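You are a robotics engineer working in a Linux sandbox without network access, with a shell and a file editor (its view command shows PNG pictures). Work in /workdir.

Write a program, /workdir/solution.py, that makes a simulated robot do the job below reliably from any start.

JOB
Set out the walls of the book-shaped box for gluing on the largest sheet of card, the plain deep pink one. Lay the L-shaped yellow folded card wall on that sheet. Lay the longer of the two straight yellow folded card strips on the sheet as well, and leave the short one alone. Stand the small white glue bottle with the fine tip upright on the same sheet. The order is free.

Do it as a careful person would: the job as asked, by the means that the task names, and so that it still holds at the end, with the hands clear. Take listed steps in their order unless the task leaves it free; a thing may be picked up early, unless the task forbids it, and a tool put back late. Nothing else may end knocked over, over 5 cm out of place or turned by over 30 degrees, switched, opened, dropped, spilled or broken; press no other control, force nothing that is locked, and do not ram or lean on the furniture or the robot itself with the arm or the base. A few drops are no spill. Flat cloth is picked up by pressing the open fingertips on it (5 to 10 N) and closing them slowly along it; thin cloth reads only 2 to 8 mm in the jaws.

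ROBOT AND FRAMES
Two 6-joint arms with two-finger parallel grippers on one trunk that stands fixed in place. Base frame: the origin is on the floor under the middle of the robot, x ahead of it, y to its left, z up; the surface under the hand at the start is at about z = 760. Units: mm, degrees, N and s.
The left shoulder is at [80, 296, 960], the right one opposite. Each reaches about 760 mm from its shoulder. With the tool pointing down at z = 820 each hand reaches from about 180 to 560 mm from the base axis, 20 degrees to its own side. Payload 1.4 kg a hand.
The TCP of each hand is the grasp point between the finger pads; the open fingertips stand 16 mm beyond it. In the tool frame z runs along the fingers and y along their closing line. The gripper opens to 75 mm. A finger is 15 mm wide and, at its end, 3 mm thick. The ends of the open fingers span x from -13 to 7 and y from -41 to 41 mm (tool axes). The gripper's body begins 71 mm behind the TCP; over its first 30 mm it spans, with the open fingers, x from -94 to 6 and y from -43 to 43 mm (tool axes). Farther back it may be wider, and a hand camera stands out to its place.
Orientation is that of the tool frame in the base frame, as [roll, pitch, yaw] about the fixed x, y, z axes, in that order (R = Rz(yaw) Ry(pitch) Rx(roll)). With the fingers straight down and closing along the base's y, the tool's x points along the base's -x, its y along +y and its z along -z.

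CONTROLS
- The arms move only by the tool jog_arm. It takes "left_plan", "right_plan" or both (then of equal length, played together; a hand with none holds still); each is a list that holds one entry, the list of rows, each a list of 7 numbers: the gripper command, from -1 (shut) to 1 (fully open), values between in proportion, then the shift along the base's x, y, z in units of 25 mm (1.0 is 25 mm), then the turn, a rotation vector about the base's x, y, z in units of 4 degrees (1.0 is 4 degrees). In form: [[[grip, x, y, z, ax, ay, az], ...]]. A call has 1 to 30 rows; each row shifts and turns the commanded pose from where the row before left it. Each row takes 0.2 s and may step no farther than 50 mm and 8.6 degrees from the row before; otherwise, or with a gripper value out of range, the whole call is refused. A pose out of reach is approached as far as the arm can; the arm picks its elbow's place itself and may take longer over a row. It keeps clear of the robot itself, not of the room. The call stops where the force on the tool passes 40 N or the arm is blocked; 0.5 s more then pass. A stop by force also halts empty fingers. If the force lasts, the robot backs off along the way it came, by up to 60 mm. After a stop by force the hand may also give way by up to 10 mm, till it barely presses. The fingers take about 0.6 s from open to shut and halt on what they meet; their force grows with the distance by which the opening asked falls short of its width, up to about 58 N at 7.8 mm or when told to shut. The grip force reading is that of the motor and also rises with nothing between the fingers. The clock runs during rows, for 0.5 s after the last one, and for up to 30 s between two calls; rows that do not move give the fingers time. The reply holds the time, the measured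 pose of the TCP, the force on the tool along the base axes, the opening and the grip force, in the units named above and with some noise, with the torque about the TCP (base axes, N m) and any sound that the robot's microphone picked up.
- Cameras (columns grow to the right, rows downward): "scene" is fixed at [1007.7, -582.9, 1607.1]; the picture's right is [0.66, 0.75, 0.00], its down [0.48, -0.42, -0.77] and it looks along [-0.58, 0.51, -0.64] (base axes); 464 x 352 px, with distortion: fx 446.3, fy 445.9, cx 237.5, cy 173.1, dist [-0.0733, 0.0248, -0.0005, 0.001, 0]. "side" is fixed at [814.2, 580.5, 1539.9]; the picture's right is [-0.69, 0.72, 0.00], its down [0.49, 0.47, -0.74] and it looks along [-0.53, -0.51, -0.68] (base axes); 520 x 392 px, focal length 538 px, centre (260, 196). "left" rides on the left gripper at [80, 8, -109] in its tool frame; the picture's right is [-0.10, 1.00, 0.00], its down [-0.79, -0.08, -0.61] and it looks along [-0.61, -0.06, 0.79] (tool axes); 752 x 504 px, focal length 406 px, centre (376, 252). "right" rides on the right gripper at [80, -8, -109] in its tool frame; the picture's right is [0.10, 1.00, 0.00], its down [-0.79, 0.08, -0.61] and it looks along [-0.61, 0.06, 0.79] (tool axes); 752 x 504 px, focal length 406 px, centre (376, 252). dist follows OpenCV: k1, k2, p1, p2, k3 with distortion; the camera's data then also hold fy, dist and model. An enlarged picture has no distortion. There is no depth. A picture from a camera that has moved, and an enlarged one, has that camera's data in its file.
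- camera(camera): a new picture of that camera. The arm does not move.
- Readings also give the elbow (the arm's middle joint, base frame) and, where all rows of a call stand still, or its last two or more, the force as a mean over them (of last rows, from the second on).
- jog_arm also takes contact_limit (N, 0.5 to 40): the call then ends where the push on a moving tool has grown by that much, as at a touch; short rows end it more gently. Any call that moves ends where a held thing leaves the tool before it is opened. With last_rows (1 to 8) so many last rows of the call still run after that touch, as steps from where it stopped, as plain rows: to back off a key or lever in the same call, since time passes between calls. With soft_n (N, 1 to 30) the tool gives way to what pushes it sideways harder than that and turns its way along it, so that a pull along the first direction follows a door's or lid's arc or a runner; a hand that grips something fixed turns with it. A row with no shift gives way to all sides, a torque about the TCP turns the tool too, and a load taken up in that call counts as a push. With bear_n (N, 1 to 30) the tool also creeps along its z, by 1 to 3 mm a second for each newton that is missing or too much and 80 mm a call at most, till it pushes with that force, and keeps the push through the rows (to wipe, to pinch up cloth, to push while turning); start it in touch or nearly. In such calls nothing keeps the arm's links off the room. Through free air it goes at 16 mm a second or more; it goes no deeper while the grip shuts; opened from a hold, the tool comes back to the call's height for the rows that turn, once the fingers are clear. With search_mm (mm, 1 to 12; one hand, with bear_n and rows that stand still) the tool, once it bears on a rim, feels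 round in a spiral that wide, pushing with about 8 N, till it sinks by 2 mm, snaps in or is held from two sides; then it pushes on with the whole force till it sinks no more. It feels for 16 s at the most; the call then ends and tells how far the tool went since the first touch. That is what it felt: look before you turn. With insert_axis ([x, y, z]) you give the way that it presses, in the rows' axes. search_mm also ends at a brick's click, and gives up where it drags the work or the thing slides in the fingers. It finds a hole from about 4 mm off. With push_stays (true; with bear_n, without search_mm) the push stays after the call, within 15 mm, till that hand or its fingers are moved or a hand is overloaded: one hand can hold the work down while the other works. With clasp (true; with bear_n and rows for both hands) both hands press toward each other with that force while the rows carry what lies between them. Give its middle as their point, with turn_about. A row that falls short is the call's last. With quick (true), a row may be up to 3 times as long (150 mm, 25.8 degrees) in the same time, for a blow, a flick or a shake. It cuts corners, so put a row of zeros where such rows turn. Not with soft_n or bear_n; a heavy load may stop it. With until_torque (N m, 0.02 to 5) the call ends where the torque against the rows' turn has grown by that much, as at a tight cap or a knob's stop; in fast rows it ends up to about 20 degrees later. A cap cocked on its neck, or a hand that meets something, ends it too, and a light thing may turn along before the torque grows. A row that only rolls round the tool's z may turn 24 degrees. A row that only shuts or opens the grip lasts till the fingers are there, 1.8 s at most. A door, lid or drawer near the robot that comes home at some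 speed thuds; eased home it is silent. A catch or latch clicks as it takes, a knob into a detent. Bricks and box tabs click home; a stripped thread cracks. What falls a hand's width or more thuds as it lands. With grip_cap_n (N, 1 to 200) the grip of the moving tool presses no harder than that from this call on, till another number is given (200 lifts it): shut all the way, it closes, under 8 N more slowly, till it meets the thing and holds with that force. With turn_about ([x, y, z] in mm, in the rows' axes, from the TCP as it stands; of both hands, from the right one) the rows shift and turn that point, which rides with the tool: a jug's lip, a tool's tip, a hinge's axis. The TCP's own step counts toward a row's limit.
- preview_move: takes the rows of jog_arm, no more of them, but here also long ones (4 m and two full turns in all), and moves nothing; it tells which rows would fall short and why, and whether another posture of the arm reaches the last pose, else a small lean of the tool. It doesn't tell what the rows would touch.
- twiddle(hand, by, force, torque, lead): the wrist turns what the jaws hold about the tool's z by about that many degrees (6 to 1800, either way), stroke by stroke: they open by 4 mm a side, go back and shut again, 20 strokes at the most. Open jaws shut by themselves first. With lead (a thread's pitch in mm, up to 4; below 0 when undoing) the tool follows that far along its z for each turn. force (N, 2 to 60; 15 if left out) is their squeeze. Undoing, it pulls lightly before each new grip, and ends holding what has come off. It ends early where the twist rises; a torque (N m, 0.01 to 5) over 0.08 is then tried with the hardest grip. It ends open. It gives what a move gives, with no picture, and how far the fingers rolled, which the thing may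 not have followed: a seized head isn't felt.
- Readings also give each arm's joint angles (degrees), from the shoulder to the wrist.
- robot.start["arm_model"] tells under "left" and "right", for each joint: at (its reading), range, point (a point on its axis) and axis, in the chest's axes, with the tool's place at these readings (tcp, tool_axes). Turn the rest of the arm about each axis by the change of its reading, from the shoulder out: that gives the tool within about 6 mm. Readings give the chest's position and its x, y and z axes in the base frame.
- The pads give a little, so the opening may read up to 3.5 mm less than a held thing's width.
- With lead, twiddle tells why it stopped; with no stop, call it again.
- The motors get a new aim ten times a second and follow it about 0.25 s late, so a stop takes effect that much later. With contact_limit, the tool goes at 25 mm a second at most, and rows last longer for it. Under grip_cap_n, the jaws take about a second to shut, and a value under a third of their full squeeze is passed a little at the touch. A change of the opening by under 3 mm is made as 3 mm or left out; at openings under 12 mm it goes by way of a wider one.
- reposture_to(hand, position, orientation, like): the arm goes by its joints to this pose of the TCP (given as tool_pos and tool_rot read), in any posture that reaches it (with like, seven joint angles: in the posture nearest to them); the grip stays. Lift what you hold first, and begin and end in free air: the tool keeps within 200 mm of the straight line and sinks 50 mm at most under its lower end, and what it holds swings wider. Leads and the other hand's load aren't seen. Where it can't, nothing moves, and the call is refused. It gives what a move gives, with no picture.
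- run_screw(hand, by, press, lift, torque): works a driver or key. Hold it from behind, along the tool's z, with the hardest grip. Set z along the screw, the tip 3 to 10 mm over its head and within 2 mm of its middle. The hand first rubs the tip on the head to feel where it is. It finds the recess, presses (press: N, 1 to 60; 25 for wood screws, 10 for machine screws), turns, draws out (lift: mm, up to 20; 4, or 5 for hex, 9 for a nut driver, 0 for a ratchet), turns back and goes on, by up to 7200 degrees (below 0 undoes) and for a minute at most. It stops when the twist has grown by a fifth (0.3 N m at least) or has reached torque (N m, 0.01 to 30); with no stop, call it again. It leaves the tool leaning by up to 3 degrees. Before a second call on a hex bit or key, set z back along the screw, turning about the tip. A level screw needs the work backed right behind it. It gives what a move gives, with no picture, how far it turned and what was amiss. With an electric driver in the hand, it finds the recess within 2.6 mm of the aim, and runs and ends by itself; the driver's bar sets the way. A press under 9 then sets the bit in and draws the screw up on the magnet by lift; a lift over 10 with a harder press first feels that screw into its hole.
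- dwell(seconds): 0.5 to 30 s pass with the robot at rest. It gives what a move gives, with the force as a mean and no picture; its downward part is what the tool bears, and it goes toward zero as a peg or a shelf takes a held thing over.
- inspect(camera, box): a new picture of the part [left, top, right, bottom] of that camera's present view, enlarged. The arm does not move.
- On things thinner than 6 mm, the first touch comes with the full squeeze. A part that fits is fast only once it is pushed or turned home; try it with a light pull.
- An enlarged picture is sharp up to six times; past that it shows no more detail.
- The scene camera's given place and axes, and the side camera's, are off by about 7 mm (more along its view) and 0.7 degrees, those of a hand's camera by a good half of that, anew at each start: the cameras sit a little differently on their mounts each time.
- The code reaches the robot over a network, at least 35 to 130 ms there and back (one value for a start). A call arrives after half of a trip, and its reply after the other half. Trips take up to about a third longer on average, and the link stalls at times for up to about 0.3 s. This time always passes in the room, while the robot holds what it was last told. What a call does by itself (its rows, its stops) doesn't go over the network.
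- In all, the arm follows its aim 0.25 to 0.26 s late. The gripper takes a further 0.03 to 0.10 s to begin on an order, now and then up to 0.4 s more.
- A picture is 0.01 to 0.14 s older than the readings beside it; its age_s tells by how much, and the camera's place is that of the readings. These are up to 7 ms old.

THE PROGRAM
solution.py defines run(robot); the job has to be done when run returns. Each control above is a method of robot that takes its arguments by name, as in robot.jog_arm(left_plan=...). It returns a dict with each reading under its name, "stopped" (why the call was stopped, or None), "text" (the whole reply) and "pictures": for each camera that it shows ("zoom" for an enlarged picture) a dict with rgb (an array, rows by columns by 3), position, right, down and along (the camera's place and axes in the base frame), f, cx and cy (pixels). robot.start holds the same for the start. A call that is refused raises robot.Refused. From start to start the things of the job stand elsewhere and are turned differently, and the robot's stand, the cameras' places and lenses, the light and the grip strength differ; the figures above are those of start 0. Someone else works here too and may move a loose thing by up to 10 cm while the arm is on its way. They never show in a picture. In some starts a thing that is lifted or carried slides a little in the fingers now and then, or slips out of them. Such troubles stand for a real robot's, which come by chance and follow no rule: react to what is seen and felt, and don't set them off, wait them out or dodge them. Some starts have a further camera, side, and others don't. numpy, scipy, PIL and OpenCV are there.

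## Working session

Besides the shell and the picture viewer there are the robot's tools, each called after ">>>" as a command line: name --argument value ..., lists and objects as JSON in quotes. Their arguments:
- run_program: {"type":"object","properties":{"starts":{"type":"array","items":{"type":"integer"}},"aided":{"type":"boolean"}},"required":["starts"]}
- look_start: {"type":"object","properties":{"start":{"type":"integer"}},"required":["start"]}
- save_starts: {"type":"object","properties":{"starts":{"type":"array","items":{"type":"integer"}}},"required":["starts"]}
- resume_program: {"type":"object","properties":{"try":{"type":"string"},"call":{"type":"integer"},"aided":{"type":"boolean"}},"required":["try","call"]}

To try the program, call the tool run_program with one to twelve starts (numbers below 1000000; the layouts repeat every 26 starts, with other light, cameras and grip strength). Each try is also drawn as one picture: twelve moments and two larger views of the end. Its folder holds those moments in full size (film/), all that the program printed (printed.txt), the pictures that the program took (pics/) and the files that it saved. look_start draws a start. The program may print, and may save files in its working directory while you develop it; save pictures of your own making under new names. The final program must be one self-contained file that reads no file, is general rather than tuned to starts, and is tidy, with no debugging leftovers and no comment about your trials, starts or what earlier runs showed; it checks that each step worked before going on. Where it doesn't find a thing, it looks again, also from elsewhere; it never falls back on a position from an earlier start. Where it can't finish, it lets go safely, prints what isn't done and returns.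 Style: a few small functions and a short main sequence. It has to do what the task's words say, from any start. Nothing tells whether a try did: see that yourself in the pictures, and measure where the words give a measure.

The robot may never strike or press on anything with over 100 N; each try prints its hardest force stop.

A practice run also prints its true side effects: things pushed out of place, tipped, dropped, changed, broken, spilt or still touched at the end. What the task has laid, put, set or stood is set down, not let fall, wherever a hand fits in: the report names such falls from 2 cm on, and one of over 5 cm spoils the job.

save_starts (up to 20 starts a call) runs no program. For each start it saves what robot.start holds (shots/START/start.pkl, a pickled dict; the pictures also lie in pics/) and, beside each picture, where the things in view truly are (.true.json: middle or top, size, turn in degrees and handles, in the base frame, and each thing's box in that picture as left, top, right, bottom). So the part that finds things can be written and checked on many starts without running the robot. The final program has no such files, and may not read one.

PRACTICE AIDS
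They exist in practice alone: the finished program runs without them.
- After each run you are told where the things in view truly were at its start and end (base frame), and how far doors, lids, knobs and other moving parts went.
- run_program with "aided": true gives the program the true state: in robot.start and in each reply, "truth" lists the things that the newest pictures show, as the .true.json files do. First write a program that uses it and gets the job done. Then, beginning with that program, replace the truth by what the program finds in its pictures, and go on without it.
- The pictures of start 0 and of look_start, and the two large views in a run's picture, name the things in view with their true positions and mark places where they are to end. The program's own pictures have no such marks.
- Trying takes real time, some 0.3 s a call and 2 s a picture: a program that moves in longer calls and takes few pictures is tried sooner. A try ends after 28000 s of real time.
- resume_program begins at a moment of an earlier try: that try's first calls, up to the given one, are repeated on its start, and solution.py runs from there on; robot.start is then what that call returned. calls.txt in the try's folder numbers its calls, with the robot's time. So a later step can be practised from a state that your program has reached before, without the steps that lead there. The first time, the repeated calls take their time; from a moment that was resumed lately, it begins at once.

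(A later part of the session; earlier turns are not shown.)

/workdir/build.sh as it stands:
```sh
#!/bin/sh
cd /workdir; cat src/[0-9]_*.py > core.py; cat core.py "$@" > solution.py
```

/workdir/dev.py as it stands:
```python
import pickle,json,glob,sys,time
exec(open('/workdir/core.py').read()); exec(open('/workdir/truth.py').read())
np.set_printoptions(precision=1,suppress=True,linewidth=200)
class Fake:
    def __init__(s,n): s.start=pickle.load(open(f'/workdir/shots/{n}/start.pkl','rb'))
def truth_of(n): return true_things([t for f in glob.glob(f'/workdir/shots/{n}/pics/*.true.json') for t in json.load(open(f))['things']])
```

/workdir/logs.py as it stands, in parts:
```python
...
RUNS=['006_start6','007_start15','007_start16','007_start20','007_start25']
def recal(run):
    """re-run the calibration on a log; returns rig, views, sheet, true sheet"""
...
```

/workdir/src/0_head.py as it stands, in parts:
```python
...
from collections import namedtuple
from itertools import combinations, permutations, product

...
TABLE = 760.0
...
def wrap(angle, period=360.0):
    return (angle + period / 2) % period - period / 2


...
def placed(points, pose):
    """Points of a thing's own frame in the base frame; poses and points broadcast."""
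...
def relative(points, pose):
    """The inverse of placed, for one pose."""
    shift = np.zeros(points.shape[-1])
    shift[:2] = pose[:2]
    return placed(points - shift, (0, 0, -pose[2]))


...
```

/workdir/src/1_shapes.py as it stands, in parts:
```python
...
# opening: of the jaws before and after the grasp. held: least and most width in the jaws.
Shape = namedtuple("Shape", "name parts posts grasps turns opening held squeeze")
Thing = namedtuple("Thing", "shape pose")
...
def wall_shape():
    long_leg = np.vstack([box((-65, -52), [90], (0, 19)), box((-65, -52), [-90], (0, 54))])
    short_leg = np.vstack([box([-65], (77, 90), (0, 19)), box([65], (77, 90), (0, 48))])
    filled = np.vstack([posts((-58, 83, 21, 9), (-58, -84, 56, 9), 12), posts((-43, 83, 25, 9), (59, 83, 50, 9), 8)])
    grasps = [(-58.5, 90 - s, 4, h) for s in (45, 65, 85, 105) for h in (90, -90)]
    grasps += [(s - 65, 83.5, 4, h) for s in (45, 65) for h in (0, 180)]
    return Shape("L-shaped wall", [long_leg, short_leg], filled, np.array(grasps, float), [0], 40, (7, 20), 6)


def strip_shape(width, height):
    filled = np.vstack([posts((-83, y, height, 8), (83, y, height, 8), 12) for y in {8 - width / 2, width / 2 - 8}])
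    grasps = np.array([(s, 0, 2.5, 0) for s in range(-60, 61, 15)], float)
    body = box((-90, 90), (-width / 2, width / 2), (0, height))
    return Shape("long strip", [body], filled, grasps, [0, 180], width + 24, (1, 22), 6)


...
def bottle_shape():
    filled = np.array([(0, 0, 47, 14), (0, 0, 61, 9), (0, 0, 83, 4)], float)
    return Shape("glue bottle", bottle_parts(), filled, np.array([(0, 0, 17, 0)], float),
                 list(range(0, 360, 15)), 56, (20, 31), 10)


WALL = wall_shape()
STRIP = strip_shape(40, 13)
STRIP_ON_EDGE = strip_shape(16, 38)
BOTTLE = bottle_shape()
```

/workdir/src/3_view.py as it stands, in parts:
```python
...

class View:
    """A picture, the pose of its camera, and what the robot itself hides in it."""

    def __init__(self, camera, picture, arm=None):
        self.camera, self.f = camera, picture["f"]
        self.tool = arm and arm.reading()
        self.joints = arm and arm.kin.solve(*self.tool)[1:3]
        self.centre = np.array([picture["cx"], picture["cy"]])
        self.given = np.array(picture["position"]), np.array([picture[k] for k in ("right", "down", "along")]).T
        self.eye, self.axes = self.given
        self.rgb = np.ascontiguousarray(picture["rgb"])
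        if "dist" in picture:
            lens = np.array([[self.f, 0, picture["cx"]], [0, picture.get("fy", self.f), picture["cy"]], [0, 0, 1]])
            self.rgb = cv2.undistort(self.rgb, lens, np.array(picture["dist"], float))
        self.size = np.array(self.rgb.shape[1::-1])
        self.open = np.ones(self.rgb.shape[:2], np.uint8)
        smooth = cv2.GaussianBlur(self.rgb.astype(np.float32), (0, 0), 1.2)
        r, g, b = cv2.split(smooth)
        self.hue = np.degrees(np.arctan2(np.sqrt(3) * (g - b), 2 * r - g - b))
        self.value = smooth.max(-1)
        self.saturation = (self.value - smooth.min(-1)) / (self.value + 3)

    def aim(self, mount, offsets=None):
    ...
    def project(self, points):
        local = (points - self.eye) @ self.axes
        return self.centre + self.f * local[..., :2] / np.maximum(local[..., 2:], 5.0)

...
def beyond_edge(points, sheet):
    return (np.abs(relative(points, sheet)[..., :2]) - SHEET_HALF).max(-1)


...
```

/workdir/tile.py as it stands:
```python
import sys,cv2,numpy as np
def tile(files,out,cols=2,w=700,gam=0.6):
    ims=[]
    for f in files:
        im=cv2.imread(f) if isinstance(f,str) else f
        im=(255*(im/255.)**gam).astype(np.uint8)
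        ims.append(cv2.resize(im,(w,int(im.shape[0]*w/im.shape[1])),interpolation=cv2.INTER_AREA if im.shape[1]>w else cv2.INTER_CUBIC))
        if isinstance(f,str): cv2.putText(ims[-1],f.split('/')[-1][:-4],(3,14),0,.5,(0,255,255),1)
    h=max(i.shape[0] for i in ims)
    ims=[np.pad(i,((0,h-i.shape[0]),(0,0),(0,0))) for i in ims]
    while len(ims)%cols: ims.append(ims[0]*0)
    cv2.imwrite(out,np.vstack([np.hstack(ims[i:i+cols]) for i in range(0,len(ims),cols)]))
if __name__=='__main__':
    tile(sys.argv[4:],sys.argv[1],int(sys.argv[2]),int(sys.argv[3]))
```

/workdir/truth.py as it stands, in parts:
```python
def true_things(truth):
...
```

```bash
cd /workdir && cat > src/4_find.py <<'E'
# ---------------------------------------------------------------- finding the things

CELL = 1.5
DESK_X, DESK_Y = np.arange(140.0, 900.0, CELL), np.arange(-560.0, 680.0, CELL)
DESK = np.stack(np.broadcast_arrays(DESK_X, DESK_Y[:, None], TABLE), -1).astype(np.float32)
COARSE = 3


def ramp(value, low, high):
    return np.clip((value - low) / (high - low), 0, 1)


def disc(diameter):
    cells = int(diameter / CELL) | 1
    return cv2.getStructuringElement(cv2.MORPH_ELLIPSE, (cells, cells))


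def background(values, usable, low, high, window):
    """The median of the usable values round each cell."""
    values = np.where(usable, values, np.median(values[usable]) if usable.any() else low)
    small = (255 * ramp(values[::4, ::4], low, high)).astype(np.uint8)
    small = cv2.medianBlur(small, int(window / CELL / 4) | 1).astype(np.float32)
    return low + (high - low) / 255 * cv2.resize(small, values.shape[::-1])


class Map:
    """Pictures from one place, cast on the desk: for each colour, +1 where it is seen and -1 where not."""

    def __init__(self, views, sheet, weight=1.0):
        self.eye, self.weight = views[0].eye, weight
        colour, seen = np.ones(DESK.shape, np.float32), np.zeros(DESK.shape[:2], bool)
        for view in views:
            pixels = view.project(DESK).astype(np.float32)
            inside = cv2.remap(view.open, pixels, None, cv2.INTER_NEAREST) > 0
            colour[inside] = cv2.remap(view.smooth, pixels, None, cv2.INTER_LINEAR, borderMode=cv2.BORDER_REPLICATE)[inside]
            seen |= inside
        beyond = beyond_edge(DESK, sheet)
        card = self.card(colour, seen, beyond)
        self.evidence = {"card": card, "white": self.white(colour, seen, beyond) * (card < 0.5)}

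    @staticmethod
    def card(colour, seen, beyond):
        """The card is a little greener than the wood round it, and far from the sheet's pink."""
        hue, saturation, _ = hue_saturation_value(colour)
        wood = seen & (hue > 22) & (hue < 62) & (saturation > 0.15) & (beyond > 25)
        lead = hue - background(hue, wood, 20, 65, 150)
        likely = np.where(beyond < 12, ramp(hue, 8, 22), ramp(lead, 2, 7))
        likely *= ramp(lead, 30, 20) * ramp(saturation, 0.12, 0.22)
        return ((2 * likely - 1) * seen).astype(np.float32)

    @staticmethod
    def white(colour, seen, beyond):
        """The bottle is paler than what lies round it; against the grey mat nothing can be told."""
        logs = np.log(colour + 3)
        tint = logs[..., :2] - logs[..., 1:]
        behind = np.stack([background(tint[..., i], seen, -1, 1.5, 75) for i in range(2)], -1)
        strength = np.linalg.norm(behind, axis=-1)
        share = (tint * behind).sum(-1) / np.maximum(strength, 0.1) ** 2
        pale = ramp(np.linalg.norm(tint, axis=-1) - 0.3 * strength, 0.36, 0.22)
        likely = pale * ramp(share, 0.85, 0.5)
        mat = cv2.morphologyEx(((likely > 0.5) | ~seen | (strength < 0.15) & (pale > 0.5)).astype(np.uint8), cv2.MORPH_OPEN, disc(44))
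        unknown = (cv2.dilate(mat, disc(12)) > 0) | (np.abs(beyond - 11) < 14)
        return np.where(unknown, np.minimum(2 * likely - 1, 0) * (1 - pale), 2 * likely - 1).astype(np.float32) * seen

    def cells(self, points):
        """Where points, with z above the desk, show on the map."""
        scale = (self.eye[2] - TABLE) / np.maximum(self.eye[2] - TABLE - points[..., 2:], 30)
        return (self.eye[:2] + (points[..., :2] - self.eye[:2]) * scale - DESK[0, 0, :2]) / CELL

    def level(self, colour, z):
        """A coarse map of the evidence for points at a height above the desk."""
        origin, step = self.cells(np.array([[*DESK[0, 0, :2], z], [*DESK[COARSE, COARSE, :2], z]]))
        matrix = np.column_stack([np.diag(step - origin), origin])
        smooth = cv2.GaussianBlur(self.evidence[colour], (0, 0), 2)
        return cv2.warpAffine(smooth, matrix, DESK[::COARSE, ::COARSE].shape[1::-1], flags=cv2.WARP_INVERSE_MAP | cv2.INTER_LINEAR)

    def outline(self, thing):
        """A window of the map round a thing, the thing's silhouette in it, and the silhouette's area."""
        hulls = [cv2.convexHull(self.cells(placed(part, thing.pose)).astype(np.float32))[:, 0] for part in thing.shape.parts]
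        low, high = np.vstack(hulls).min(0).astype(int) - 10, np.vstack(hulls).max(0).astype(int) + 10
        low = low.clip(0, np.array(DESK.shape[1::-1]) - 2)
        high = high.clip(low + 1, DESK.shape[1::-1])
        mask = np.zeros((high - low)[::-1], np.uint8)
        for hull in hulls:
            cv2.fillConvexPoly(mask, np.int32(16 * (hull - low)), 1, shift=4)
        return np.s_[low[1]:high[1], low[0]:high[0]], mask, max(mask.sum(), sum(map(cv2.contourArea, hulls)) / 1.2)

    def match(self, thing):
        """The evidence for a thing (1 at best), and how much of the thing the map can tell about."""
        window, mask, area = self.outline(thing)
        evidence = self.evidence[thing.shape.colour][window]
        inside, ring = evidence[mask > 0], evidence[cv2.dilate(mask, disc(16)) > mask]
        return (inside.sum() - np.maximum(ring, 0).sum()) / area, np.abs(inside).sum() / area

    def without(self, things):
        """The same map with what these things cover left open."""
        rest = copy(self)
        rest.evidence = {colour: evidence.copy() for colour, evidence in self.evidence.items()}
        for thing in things:
            window, mask, _ = self.outline(thing)
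            for evidence in rest.evidence.values():
                evidence[window][cv2.dilate(mask, disc(6)) > 0] = 0
        return rest


def match(maps, thing):
    return np.average([chart.match(thing) for chart in maps], axis=0, weights=[chart.weight for chart in maps])


def likely_poses(maps, shape, count):
    """The best few poses from a search over the whole desk."""
    points = [(x, y, z) for x, y, height, _ in shape.posts for z in range(6, min(int(height), 55), 12)]
    points = np.unique(points, axis=0)
    levels = {z: np.pad(sum(chart.level(shape.colour, z) for chart in maps), 32) for z in set(points[:, 2])}
    rows, columns = DESK[::COARSE, ::COARSE].shape[:2]
    yaws = np.arange(0, 360 / len(shape.turns), 7.5) if len(shape.turns) < 3 else [0.0]
    scores = np.zeros((len(yaws), rows, columns), np.float32)
    for score, yaw in zip(scores, yaws):
        for x, y, z in placed(points, (0, 0, yaw)):
            column, row = (32 + round(v / CELL / COARSE) for v in (x, y))
            score += levels[z][row:row + rows, column:column + columns]
    poses = []
    for _ in range(count):
        k, row, column = np.unravel_index(np.argmax(scores), scores.shape)
        poses.append(np.array([DESK_X[column * COARSE], DESK_Y[row * COARSE], yaws[k]]))
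        similar = np.abs(wrap(np.array(yaws) - yaws[k], 360 / len(shape.turns))) < 25
        scores[similar, max(row - 8, 0):row + 9, max(column - 8, 0):column + 9] = -np.inf
    return poses


def refined(maps, thing, steps=(6, 3, 1.5, 0.75)):
    """The pose nearby that matches the maps best, and its match."""
    directions = np.array([(1, 0, 0), (0, 1, 0), (0, 0, 0.7), (1, 0, 0.7), (1, 0, -0.7), (0, 1, 0.7), (0, 1, -0.7)])
    directions = directions[:2] if len(thing.shape.turns) > 2 else directions
    best = match(maps, thing)[0]
    for step in steps:
        for _ in range(4):
            before = best
            for direction in np.vstack([directions, -directions]):
                trial = thing._replace(pose=thing.pose + placed(step * direction, (0, 0, thing.pose[2])))
                score = match(maps, trial)[0]
                if score > best:
                    best, thing = score, trial
            if best == before:
                break
    return best, thing


def best_fit(maps, shapes):
    """The best match for a thing that may lie in any of these ways."""
    rough = [refined(maps, Thing(shape, pose), (6, 3)) for shape in shapes for pose in likely_poses(maps, shape, 5)]
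    return refined(maps, max(rough, key=lambda fit: fit[0])[1], (1.5, 0.75))[1], sorted(round(s, 2) for s, _ in rough)[::-1]


E
python3 - <<'E'
s=open('/workdir/src/3_view.py').read()
s=s.replace('''        smooth = cv2.GaussianBlur(self.rgb.astype(np.float32), (0, 0), 1.2)
        r, g, b = cv2.split(smooth)
        self.hue = np.degrees(np.arctan2(np.sqrt(3) * (g - b), 2 * r - g - b))
        self.value = smooth.max(-1)
        self.saturation = (self.value - smooth.min(-1)) / (self.value + 3)
''','''        self.smooth = cv2.GaussianBlur(self.rgb.astype(np.float32), (0, 0), 1.2)
        self.hue, self.saturation, self.value = hue_saturation_value(self.smooth)
''').replace('''class View:''','''def hue_saturation_value(colour):
    r, g, b = cv2.split(colour)
    value = np.maximum(np.maximum(r, g), b)
    hue = np.degrees(np.arctan2(1.732 * (g - b), 2 * r - g - b))
    return hue, (value - np.minimum(np.minimum(r, g), b)) / (value + 3), value


class View:''')
open('/workdir/src/3_view.py','w').write(s)
s=open('/workdir/src/0_head.py').read()
s=s.replace("from itertools","from copy import copy\nfrom itertools")
open('/workdir/src/0_head.py','w').write(s)
s=open('/workdir/src/1_shapes.py').read()
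s=s.replace('"name parts posts','"name colour parts posts').replace('"L-shaped wall", ','"L-shaped wall", "card", ').replace('"long strip", ','"long strip", "card", ').replace('"glue bottle", ','"glue bottle", "white", ').replace("strip_shape(16, 38)","strip_shape(22, 32)")
open('/workdir/src/1_shapes.py','w').write(s)
E
./build.sh; cat >> logs.py <<'E'
def to_cal(truth,true,sheet):
    out={}
    for k,t in true_things(truth.values()).items():
        pose=t if k=='sheet' else t.pose
        pose=np.array([*placed(relative(pose[:2],true),sheet),pose[2]-true[2]+sheet[2]])
        out[k]=pose if k=='sheet' else Thing(t.shape,pose)
    return out
def show(m,things,label=''):
    c,w=m.evidence['card'],m.evidence['white']
    im=np.zeros(DESK.shape,np.float32)+np.minimum(c,0)[...,None]*-50
    im+=np.maximum(c,0)[...,None]*(0,220,220)+np.maximum(w,0)[...,None]*(255,255,255)+((w>-.3)&(w<=0)&(c<0))[...,None]*(70,0,0)
    im=im.clip(0,255).astype(np.uint8)
    for t,col in things:
        win,mask,_=m.outline(t); im[win][cv2.morphologyEx(mask,cv2.MORPH_GRADIENT,np.ones((2,2)))>0]=col
    im=np.ascontiguousarray(im.transpose(1,0,2)[::-1,::-1]); cv2.putText(im,label,(3,30),0,1,(0,255,0),2); return im
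def err(t,T): 
    d=relative(t.pose[:2],T.pose) if len(t.shape.turns)<3 else t.pose[:2]-T.pose[:2]
    return np.array([*d,wrap(t.pose[2]-T.pose[2],360/len(t.shape.turns)) if len(t.shape.turns)<3 else 0])
E
cat > t.py <<'E'
exec(open('logs.py').read())
ims=[]
for r in RUNS[1:]:
    rig,V,sheet,true=recal(r)
    for tag in('survey0','final'):
      for cam in rig.fixed:
        U=[v for v in V if v.L['tag']==tag and v.camera==cam and v.zoomed]
        if not U: continue
        T=to_cal(U[-1].L['truth'],true,sheet); t0=time.time()
        maps=[Map(U,sheet)]; t1=time.time(); found=[]; print(r,tag,cam,end=' ')
        for k,shapes in(('wall',[WALL]),('strip',[STRIP,STRIP_ON_EDGE]),('bottle',[BOTTLE])):
            rest=[m.without(found) for m in maps] if k!='bottle' else maps
            t,sc=best_fit(rest,shapes); found.append(t); print('|',k[0],'%.2f %.2f'%tuple(match(rest,t)),*sc[1:3],err(t,T[k]),'E' if t.shape is STRIP_ON_EDGE else '',end='')
        print(' %.1f %.1f'%(t1-t0,time.time()-t1))
        ims.append(show(maps[0],[(t,(0,0,255)) for t in found],r[-2:]+tag+cam))
tile(ims,'v/a.png',4,500,1)
E
python3 t.py
```

```text
007_start15 survey0 scene | w 0.14 0.16 0.13 0.05 [-528.3 -226.1  -24.7] | s 0.24 0.94 0.24 0.23 [-96.9 623.7  89.4] | b 0.65 0.96 0.57 0.55 [398.8  87.    0. ]  0.2 0.4
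007_start15 survey0 side | w 0.07 0.53 0.0 -0.07 [-2.3 -2.4 -2.2] | s 0.59 0.80 0.55 0.55 [-2.6 -0.8 -0.1] E| b 0.49 0.86 0.47 0.24 [ 247.3 -267.7    0. ]  0.2 0.3
007_start15 final scene | w 0.56 0.93 0.17 0.12 [-1.6  0.  -0.1] | s 0.77 0.95 0.74 0.73 [-10.2  -3.7  -0.1] E| b 0.64 0.95 0.52 0.5 [259.5 -70.1   0. ]  0.1 0.4
007_start15 final side | w 0.56 0.97 0.15 0.14 [-1.7 -3.7 -2.2] | s 0.67 0.99 0.65 0.64 [ 0.9 -1.2  2. ] E| b 0.44 0.85 -0.01 -0.01 [1.5 0.4 0. ]  0.1 0.4
007_start16 survey0 scene | w 0.67 0.87 0.65 0.34 [-0.2  1.2 -0.1] | s 0.61 0.89 0.59 0.59 [-5.6  3.7 -0.2] | b 0.67 0.90 0.27 0.08 [0.1 2.4 0. ]  0.2 0.4
007_start16 survey0 side | w 0.50 0.79 0.49 0.18 [ 3.9 -2.2 -3.2] | s 0.56 0.95 0.56 0.55 [1.4 0.1 2. ] | b 0.40 0.83 0.01 0.0 [-8.1  5.4  0. ]  0.2 0.3
007_start16 final scene | w 0.67 0.96 0.13 -0.09 [-1.1 -2.  -1.1] | s 0.63 0.83 0.61 0.57 [28.5  4.8 -0.1] E| b 0.01 0.23 -0.13 -0.25 [-11.8  -9.5   0. ]  0.1 0.4
007_start16 final side | w 0.66 0.97 0.17 0.12 [ 0.6 -2.2 -1.1] | s 0.62 0.97 0.61 0.6 [ 2.1 -6.7 -2.2] E| b 0.61 0.94 0.0 0.0 [-2.   0.3  0. ]  0.1 0.3
007_start20 survey0 scene | w 0.41 0.52 0.39 0.38 [176.2 345.9 -24.3] | s 0.44 0.83 0.42 0.42 [-6.5  0.9  0.1] | b 0.76 0.94 0.08 0.07 [-2.7 -4.7  0. ]  0.2 0.3
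007_start20 survey0 side | w 0.25 0.36 0.23 0.21 [168.4 326.8 -35.4] | s 0.77 0.95 0.74 0.72 [ 0.3 -5.4  0.1] E| b 0.45 0.88 0.22 0.03 [-5.  2.  0.]  0.2 0.3
007_start25 survey0 scene | w 0.06 0.56 0.05 0.05 [ 2.5  0.4 -1.5] | s 0.38 0.86 0.37 0.37 [7.9 7.7 1.9] E| b 0.79 0.95 0.33 0.13 [-5.4 -4.5  0. ]  0.1 0.3
007_start25 survey0 side | w 0.12 0.87 0.11 0.11 [  45.6 -107.6   88.4] | s 0.28 0.96 0.27 0.26 [-95.  618.  -89.2] | b 0.81 0.93 0.49 0.38 [-3.2 -0.8  0. ]  0.2 0.4
007_start25 final scene | w 0.52 0.96 0.52 0.21 [ 2.5 -1.   2.5] | s 0.71 0.96 0.69 0.66 [ 5.6 -3.1 -0.2] E| b 0.24 0.65 -0.1 -0.11 [-7.2 -6.4  0. ]  0.1 0.4
007_start25 final side | w 0.63 0.97 0.27 0.22 [-0.6 -0.3 -0.7] | s 0.59 0.97 0.59 0.58 [-6.3 -5.8  1.4] E| b 0.56 0.84 0.38 0.36 [-0.4 -0.4  0. ]  0.1 0.4
```

View /workdir/v/a.png

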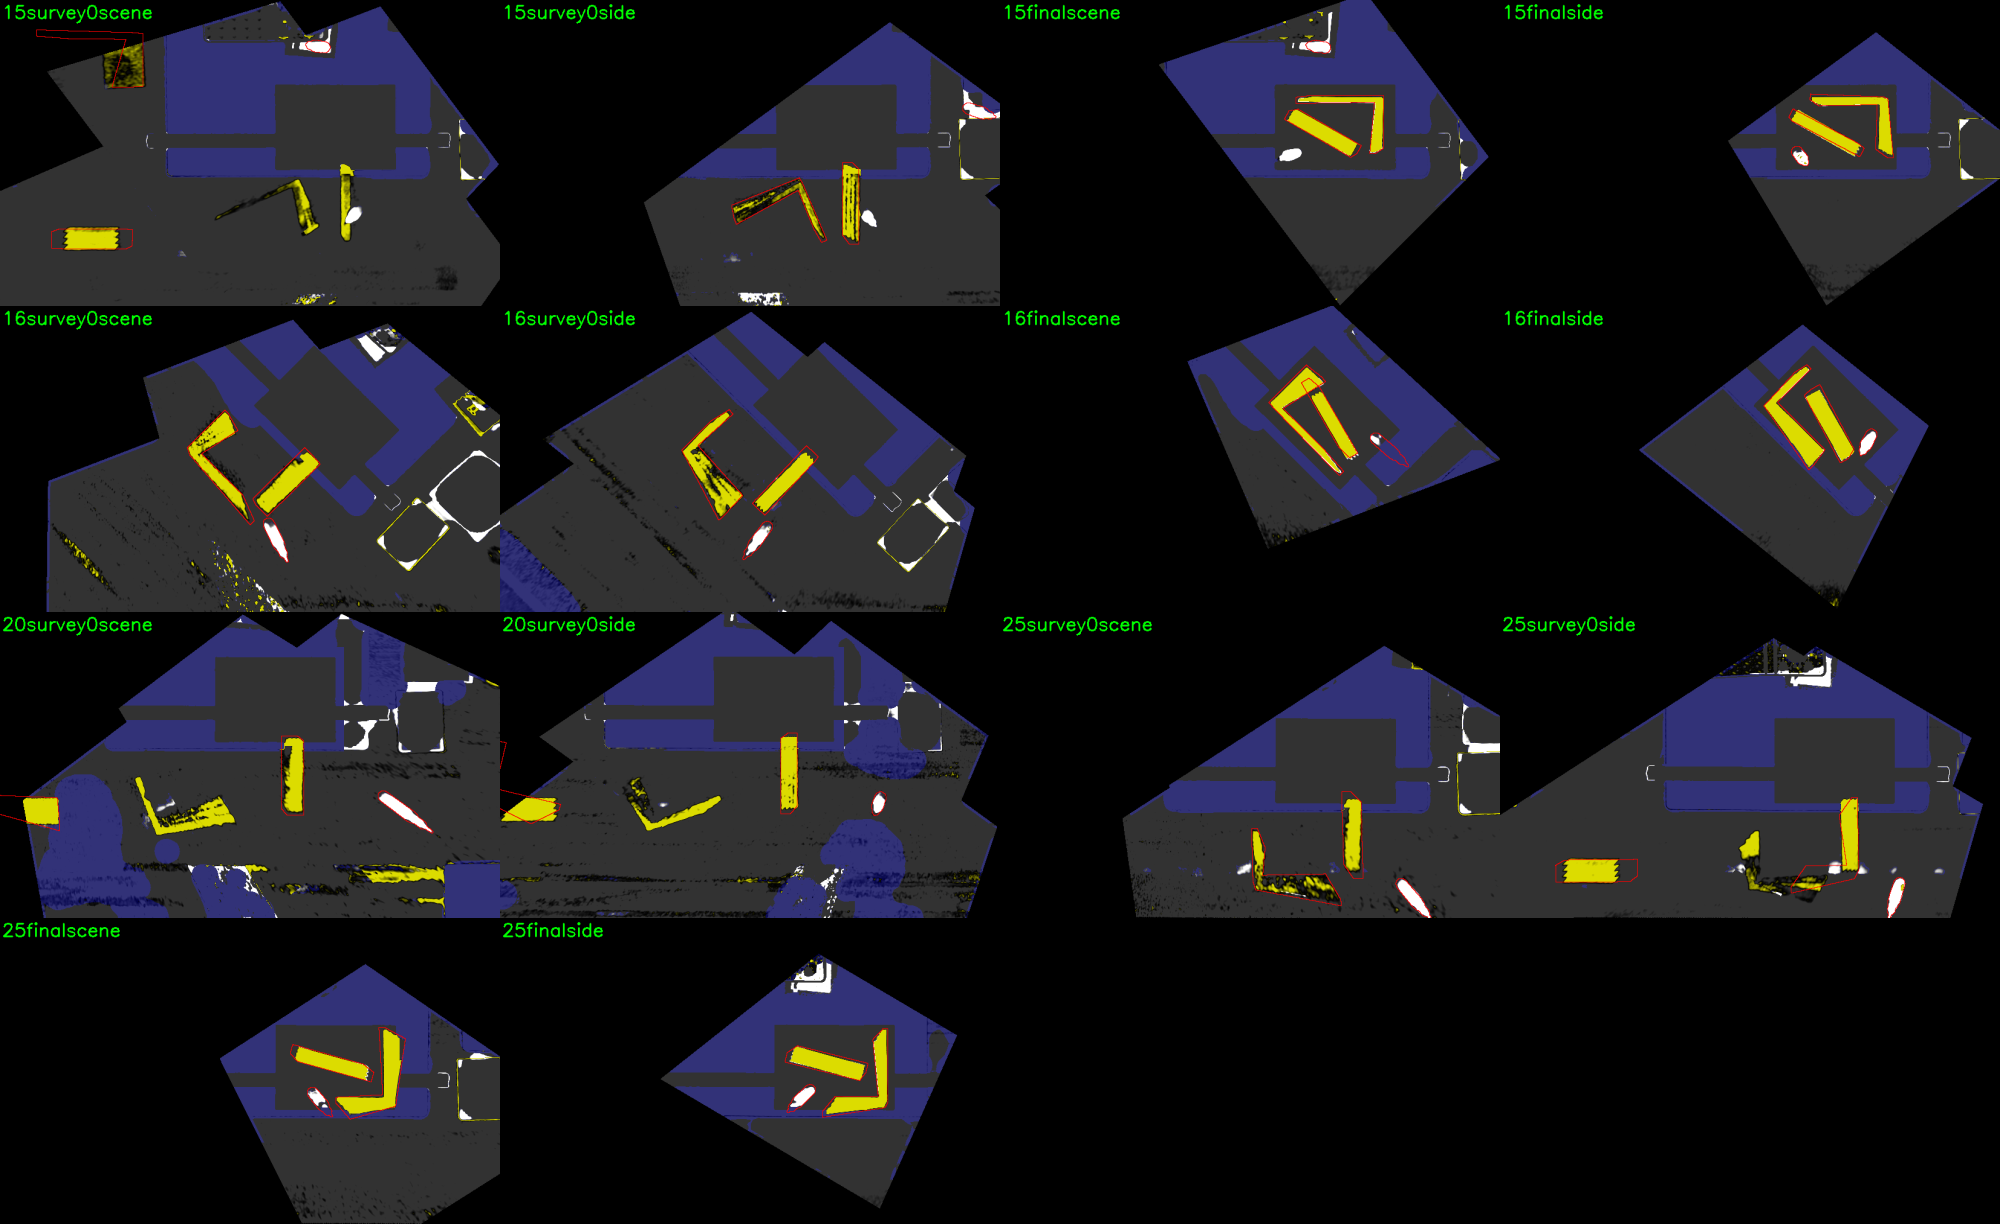

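```bash
cd /workdir && cat > t.py <<'E'
exec(open('logs.py').read())
import matplotlib; matplotlib.use('Agg'); import matplotlib.pyplot as plt
fig,ax=plt.subplots(3,4,figsize=(18,12)); ax=ax.ravel(); k=0
for r in RUNS[1:]:
    rig,V,sheet,true=recal(r)
    for cam in rig.fixed+['right']:
        U=[v for v in V if v.L['tag']=='survey0' and v.camera==cam and v.zoomed] if cam!='right' else [v for v in V if v.camera==cam and v.L['tag']=='calib'][1:2]
        T=to_cal([v for v in V if v.L['tag']=='survey0'][-1].L['truth'],true,sheet)
        colour, seen = np.ones(DESK.shape, np.float32), np.zeros(DESK.shape[:2], bool)
        for view in U:
            pixels = view.project(DESK).astype(np.float32); inside = cv2.remap(view.open, pixels, None, cv2.INTER_NEAREST) > 0
            colour[inside] = cv2.remap(view.smooth, pixels, None, cv2.INTER_LINEAR, borderMode=cv2.BORDER_REPLICATE)[inside]; seen |= inside
        m=Map(U,sheet); L=np.log(cv2.GaussianBlur(colour,(0,0),1)+1); rr,yy=L[...,0]-L[...,1],L[...,1]-L[...,2]
        M={}
        for n in('wall','strip','bottle'):
            M[n]=np.zeros(seen.shape,np.uint8); w,mask,_=m.outline(T[n]); M[n][w]=mask
        allm=sum(M.values()); near=(cv2.dilate(allm,disc(70))>0)&(cv2.dilate(allm,disc(16))==0)
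        desk=seen&(DESK[...,0]>220)&(DESK[...,0]<sheet[0]-150)&(abs(DESK[...,1])<400)&(cv2.dilate(allm,disc(16))==0)
        for sel,c in((desk,'brown'),(near&desk,'orange'),(cv2.erode(M['wall'],disc(8))>0,'g'),(cv2.erode(M['strip'],disc(14))>0,'c'),(cv2.erode(M['bottle'],disc(12))>0,'b')):
            i=np.flatnonzero(sel&seen); i=np.random.permutation(i)[:2000 if c=='brown' else 400]; ax[k].plot(yy.ravel()[i],rr.ravel()[i],'.',ms=2,color=c)
        ax[k].set_xlim(-.1,1.2); ax[k].set_ylim(-.05,.4); ax[k].set_title(r+cam); k+=1
plt.tight_layout(); plt.savefig('v/a.png',dpi=90)
E
python3 t.py
```

```text
Traceback (most recent call last):
  File "/workdir/t.py", line 2, in <module>
    import matplotlib; matplotlib.use('Agg'); import matplotlib.pyplot as plt
    ^^^^^^^^^^^^^^^^^
ModuleNotFoundError: No module named 'matplotlib'
```

View /workdir/v/a.png

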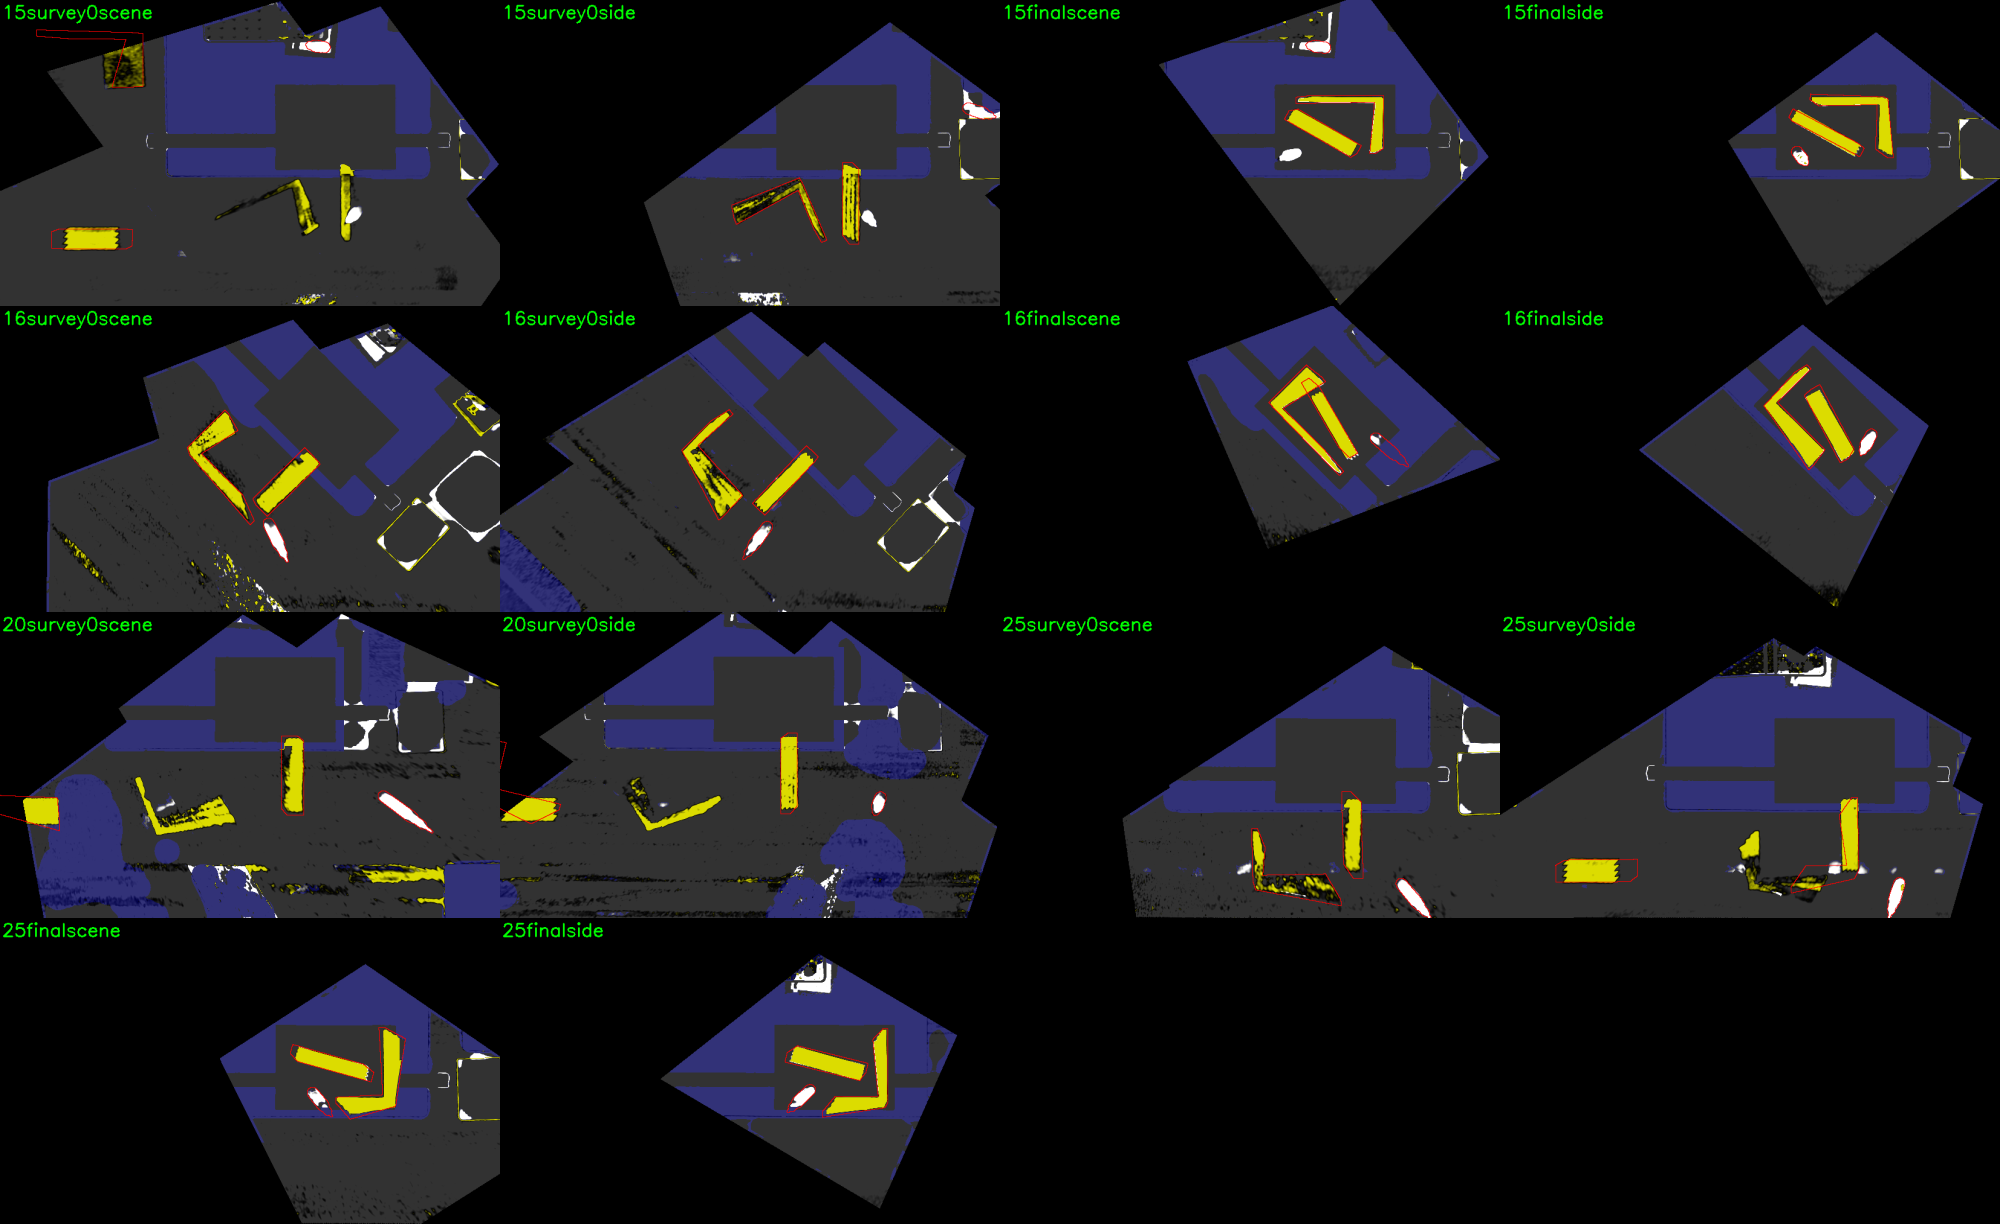

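```bash
cd /workdir && python3 - <<'E'
s=open('t.py').read()
s=s.replace("import matplotlib; matplotlib.use('Agg'); import matplotlib.pyplot as plt\n","").replace("fig,ax=plt.subplots(3,4,figsize=(18,12)); ax=ax.ravel(); k=0","ims=[]; COL=dict(brown=(40,60,120),orange=(0,150,255),g=(0,170,0),c=(200,200,0),b=(255,0,0))")
s=s.replace("        for sel,c in","        im=np.full((300,400,3),255,np.uint8)\n        for g in range(13): cv2.line(im,(int(g*30+30),0),(int(g*30+30),299),(225,)*3); cv2.line(im,(0,260-60*g),(399,260-60*g),(225,)*3)\n        for sel,c in")
s=s.replace("ax[k].plot(yy.ravel()[i],rr.ravel()[i],'.',ms=2,color=c)","im[(260-600*rr.ravel()[i]).clip(0,299).astype(int),(30+300*yy.ravel()[i]).clip(0,399).astype(int)]=COL[c]")
s=s.replace("ax[k].set_xlim(-.1,1.2); ax[k].set_ylim(-.05,.4); ax[k].set_title(r+cam); k+=1","cv2.putText(im,r[-2:]+cam,(3,14),0,.5,(0,0,0)); ims.append(im)").replace("plt.tight_layout(); plt.savefig('v/a.png',dpi=90)","tile(ims,'v/a.png',4,400,1)").replace("2000 if c=='brown' else 400","4000 if c=='brown' else 1000")
open('t.py','w').write(s)
E
python3 t.py && echo ok
```

```text
ok
```

View /workdir/v/a.png

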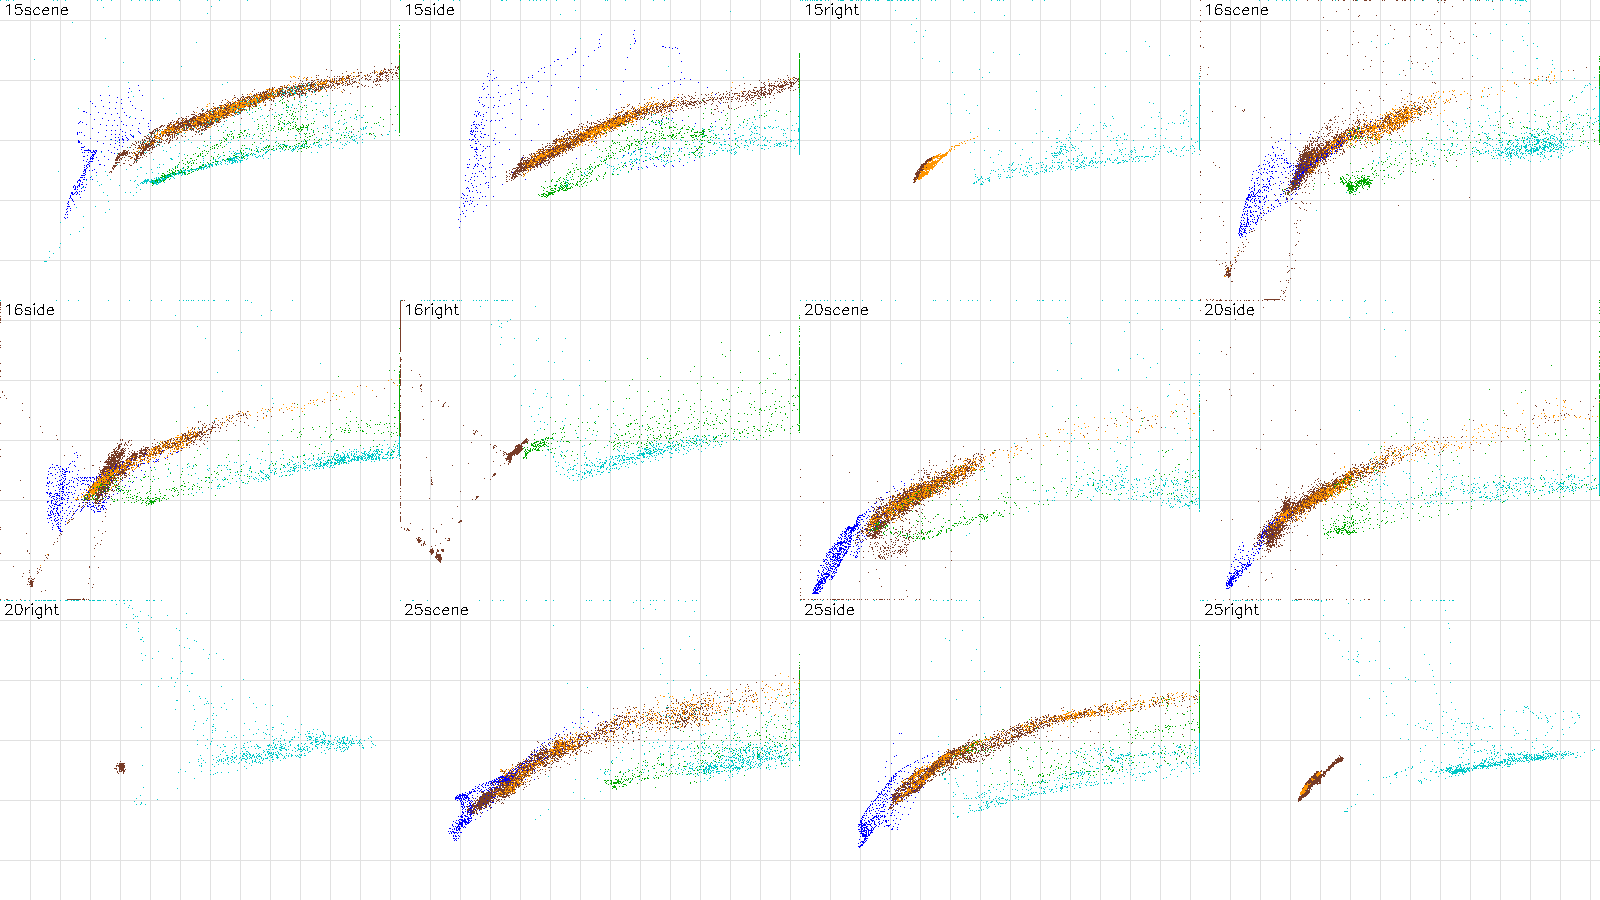

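```bash
cd /workdir && python3 - <<'E'
s=open('src/4_find.py').read()
a=s.index('class Map'); b=s.index('    def cells')
s=s[:a]+'''def colour_evidence(colour, seen, beyond):
    """How much each cell looks like the yellow card and like the white bottle, from -1 to 1.

    Light and shade move the wood along one curve of redness over yellowness; the card is greener
    than that curve, and the bottle is paler than the wood or the sheet round it.
    """
    logs = np.log(cv2.GaussianBlur(colour, (0, 0), 0.7) + 1)
    tint = logs[..., :2] - logs[..., 1:]
    red, yellow = cv2.split(tint)
    depth = 1 - np.exp(-yellow)
    green = 0.62 * depth - 0.33 * depth**2 - red
    wood = seen & (beyond > 25) & (yellow > 0.12) & (yellow < 0.9) & (red > 0.03) & (red < 0.35)
    green -= np.median(green[wood]) if wood.any() else 0
    card = np.where(beyond < 12, ramp(yellow, 0.12, 0.3), ramp(green, 0.012, 0.04) * ramp(yellow, 0.2, 0.3))

    behind = np.stack([background(channel, seen, 75) for channel in (red, yellow)], -1)
    strength = np.linalg.norm(behind, axis=-1)
    pale = ramp(np.linalg.norm(tint, axis=-1) - 0.3 * strength, 0.36, 0.22)
    white = pale * ramp((tint * behind).sum(-1) / np.maximum(strength, 0.1) ** 2, 0.85, 0.5)
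    foreign = (beyond > 0) & ((yellow < 0.08) | (np.abs(green) > 0.035) & (yellow < 0.25) | (red > 0.4))
    mat = cv2.morphologyEx((foreign | ~seen).astype(np.uint8), cv2.MORPH_OPEN, disc(40))
    unclear = (cv2.dilate(mat, disc(10)) > 0) | (np.abs(beyond - 11) < 13)
    white = np.where(unclear, pale - 1, 2 * white - 1) * (card < 0.5)
    return {"card": np.float32((2 * card - 1) * seen), "white": np.float32(white * seen)}


class Map:
    """The pictures from one place, cast on the desk, as evidence for the things' colours."""

    def __init__(self, views, sheet, weight=1.0):
        self.eye, self.weight = views[0].eye, weight
        colour, seen = np.ones(DESK.shape, np.float32), np.zeros(DESK.shape[:2], bool)
        for view in views:
            pixels = view.project(DESK).astype(np.float32)
            inside = cv2.remap(view.open, pixels, None, cv2.INTER_NEAREST) > 0
            colour[inside] = cv2.remap(view.smooth, pixels, None, cv2.INTER_LINEAR, None, cv2.BORDER_REPLICATE)[inside]
            seen |= inside
        self.evidence = colour_evidence(colour, seen, beyond_edge(DESK, sheet))

'''+s[b:]
a=s.index('def background'); b=s.index('def colour_evidence')
s=s[:a]+'''def background(values, seen, window):
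    """The median of a tint round each cell."""
    values = np.where(seen, values, np.median(values[seen]) if seen.any() else 0)
    small = cv2.medianBlur(np.uint8(255 * ramp(values[::4, ::4], -1, 1.55)), int(window / CELL / 4) | 1)
    return cv2.resize(np.float32(small), values.shape[::-1]) / 100 - 1


'''+s[b:]
open('src/4_find.py','w').write(s)
s=open('src/3_view.py').read()
a=s.index('def hue_sat'); b=s.index('class View')
s=s[:a]+s[b:]
s=s.replace('''        self.hue, self.saturation, self.value = hue_saturation_value(self.smooth)
''','''        r, g, b = cv2.split(self.smooth)
        self.hue = np.degrees(np.arctan2(np.sqrt(3) * (g - b), 2 * r - g - b))
        self.value = self.smooth.max(-1)
        self.saturation = (self.value - self.smooth.min(-1)) / (self.value + 3)
''')
open('src/3_view.py','w').write(s)
E
./build.sh; cat > tfind.py <<'E'
exec(open('logs.py').read())
ims=[]
for r in sys.argv[1:] or RUNS[1:]:
    rig,V,sheet,true=recal(r)
    for tag in('survey0','final'):
      for cam in rig.fixed:
        U=[v for v in V if v.L['tag']==tag and v.camera==cam and v.zoomed]
        if not U: continue
        T=to_cal(U[-1].L['truth'],true,sheet); t0=time.time()
        maps=[Map(U,sheet)]; t1=time.time(); found=[]; print(r[-2:],tag[:3],cam[:2],end=' ')
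        for k,shapes in(('wall',[WALL]),('strip',[STRIP,STRIP_ON_EDGE]),('bottle',[BOTTLE])):
            rest=[m.without(found) for m in maps] if k!='bottle' else maps
            t,sc=best_fit(rest,shapes); found.append(t); print('|',k[0],'%.2f %.2f'%tuple(match(rest,t)),*sc[1:2],err(t,T[k]).round(),'E' if t.shape is STRIP_ON_EDGE else '',end='')
        print()
        ims.append(show(maps[0],[(t,(0,0,255)) for t in found],r[-2:]+tag+cam))
tile(ims,'v/a.png',4,450,1)
E
python3 tfind.py
```

```text
15 sur sc | w 0.58 0.90 0.45 [ 0. -1. -0.] | s 0.47 0.58 0.47 [359. 523. -24.] E| b 0.59 0.65 0.02 [-8.  7.  0.] 
15 sur si | w 0.29 0.89 0.21 [-1. -3. -2.] | s 0.75 0.94 0.75 [-8. -8. -0.] | b 0.32 0.72 0.24 [1. 1. 0.] 
15 fin sc | w 0.43 0.78 0.15 [-2.  0. -0.] | s 0.82 0.96 0.81 [-6. -4.  1.] E| b 0.53 0.90 0.52 [-1.  3.  0.] 
15 fin si | w 0.44 0.84 0.07 [-1. -4. -3.] | s 0.67 0.99 0.67 [-2.  1.  1.] E| b 0.44 0.89 0.0 [-3. -2.  0.] 
16 sur sc | w 0.70 0.93 0.35 [-0.  1. -0.] | s 0.64 0.92 0.63 [-8.  1. -0.] | b 0.66 0.90 0.55 [-2.  1.  0.] 
16 sur si | w 0.57 0.91 0.56 [ 3. -2. -0.] | s 0.64 0.96 0.64 [-5.  0. -0.] | b 0.40 0.81 0.12 [-8.  5.  0.] 
16 fin sc | w 0.56 0.87 0.12 [-1. -2. -1.] | s 0.65 0.83 0.63 [28.  5. -0.] E| b -0.01 0.23 -0.13 [-13.  -9.   0.] 
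16 fin si | w 0.59 0.93 0.16 [ 3. -2. -4.] | s 0.62 0.97 0.61 [ 0. -7. -2.] E| b 0.59 0.94 0.0 [-2.  0.  0.] 
20 sur sc | w 0.61 0.93 0.43 [ 9. -0. -1.] | s 0.70 0.94 0.69 [-8.  1.  0.] | b 0.76 0.94 0.25 [-3. -5.  0.] 
20 sur si | w 0.48 0.88 0.26 [ 1. -4. -0.] | s 0.85 0.96 0.85 [-5. -2.  0.] | b 0.45 0.87 0.36 [-5.  2.  0.] 
25 sur sc | w 0.61 0.92 0.33 [ 1. -1. -0.] | s 0.57 0.93 0.57 [4. 6. 0.] E| b 0.80 0.91 0.53 [-8. -8.  0.] 
25 sur si | w 0.49 0.90 0.26 [ 2. -6.  0.] | s 0.76 0.96 0.76 [-3. -2.  0.] | b 0.77 0.89 0.6 [-3. -1.  0.] 
25 fin sc | w 0.50 0.96 0.49 [ 4. -2.  1.] | s 0.70 0.96 0.69 [ 2. -3. -0.] E| b 0.21 0.64 0.05 [-7. -6.  0.] 
25 fin si | w 0.56 0.92 0.27 [-2. -0. -1.] | s 0.59 0.96 0.58 [-6. -6.  1.] E| b 0.53 0.87 0.07 [ 1. -2.  0.] 
```

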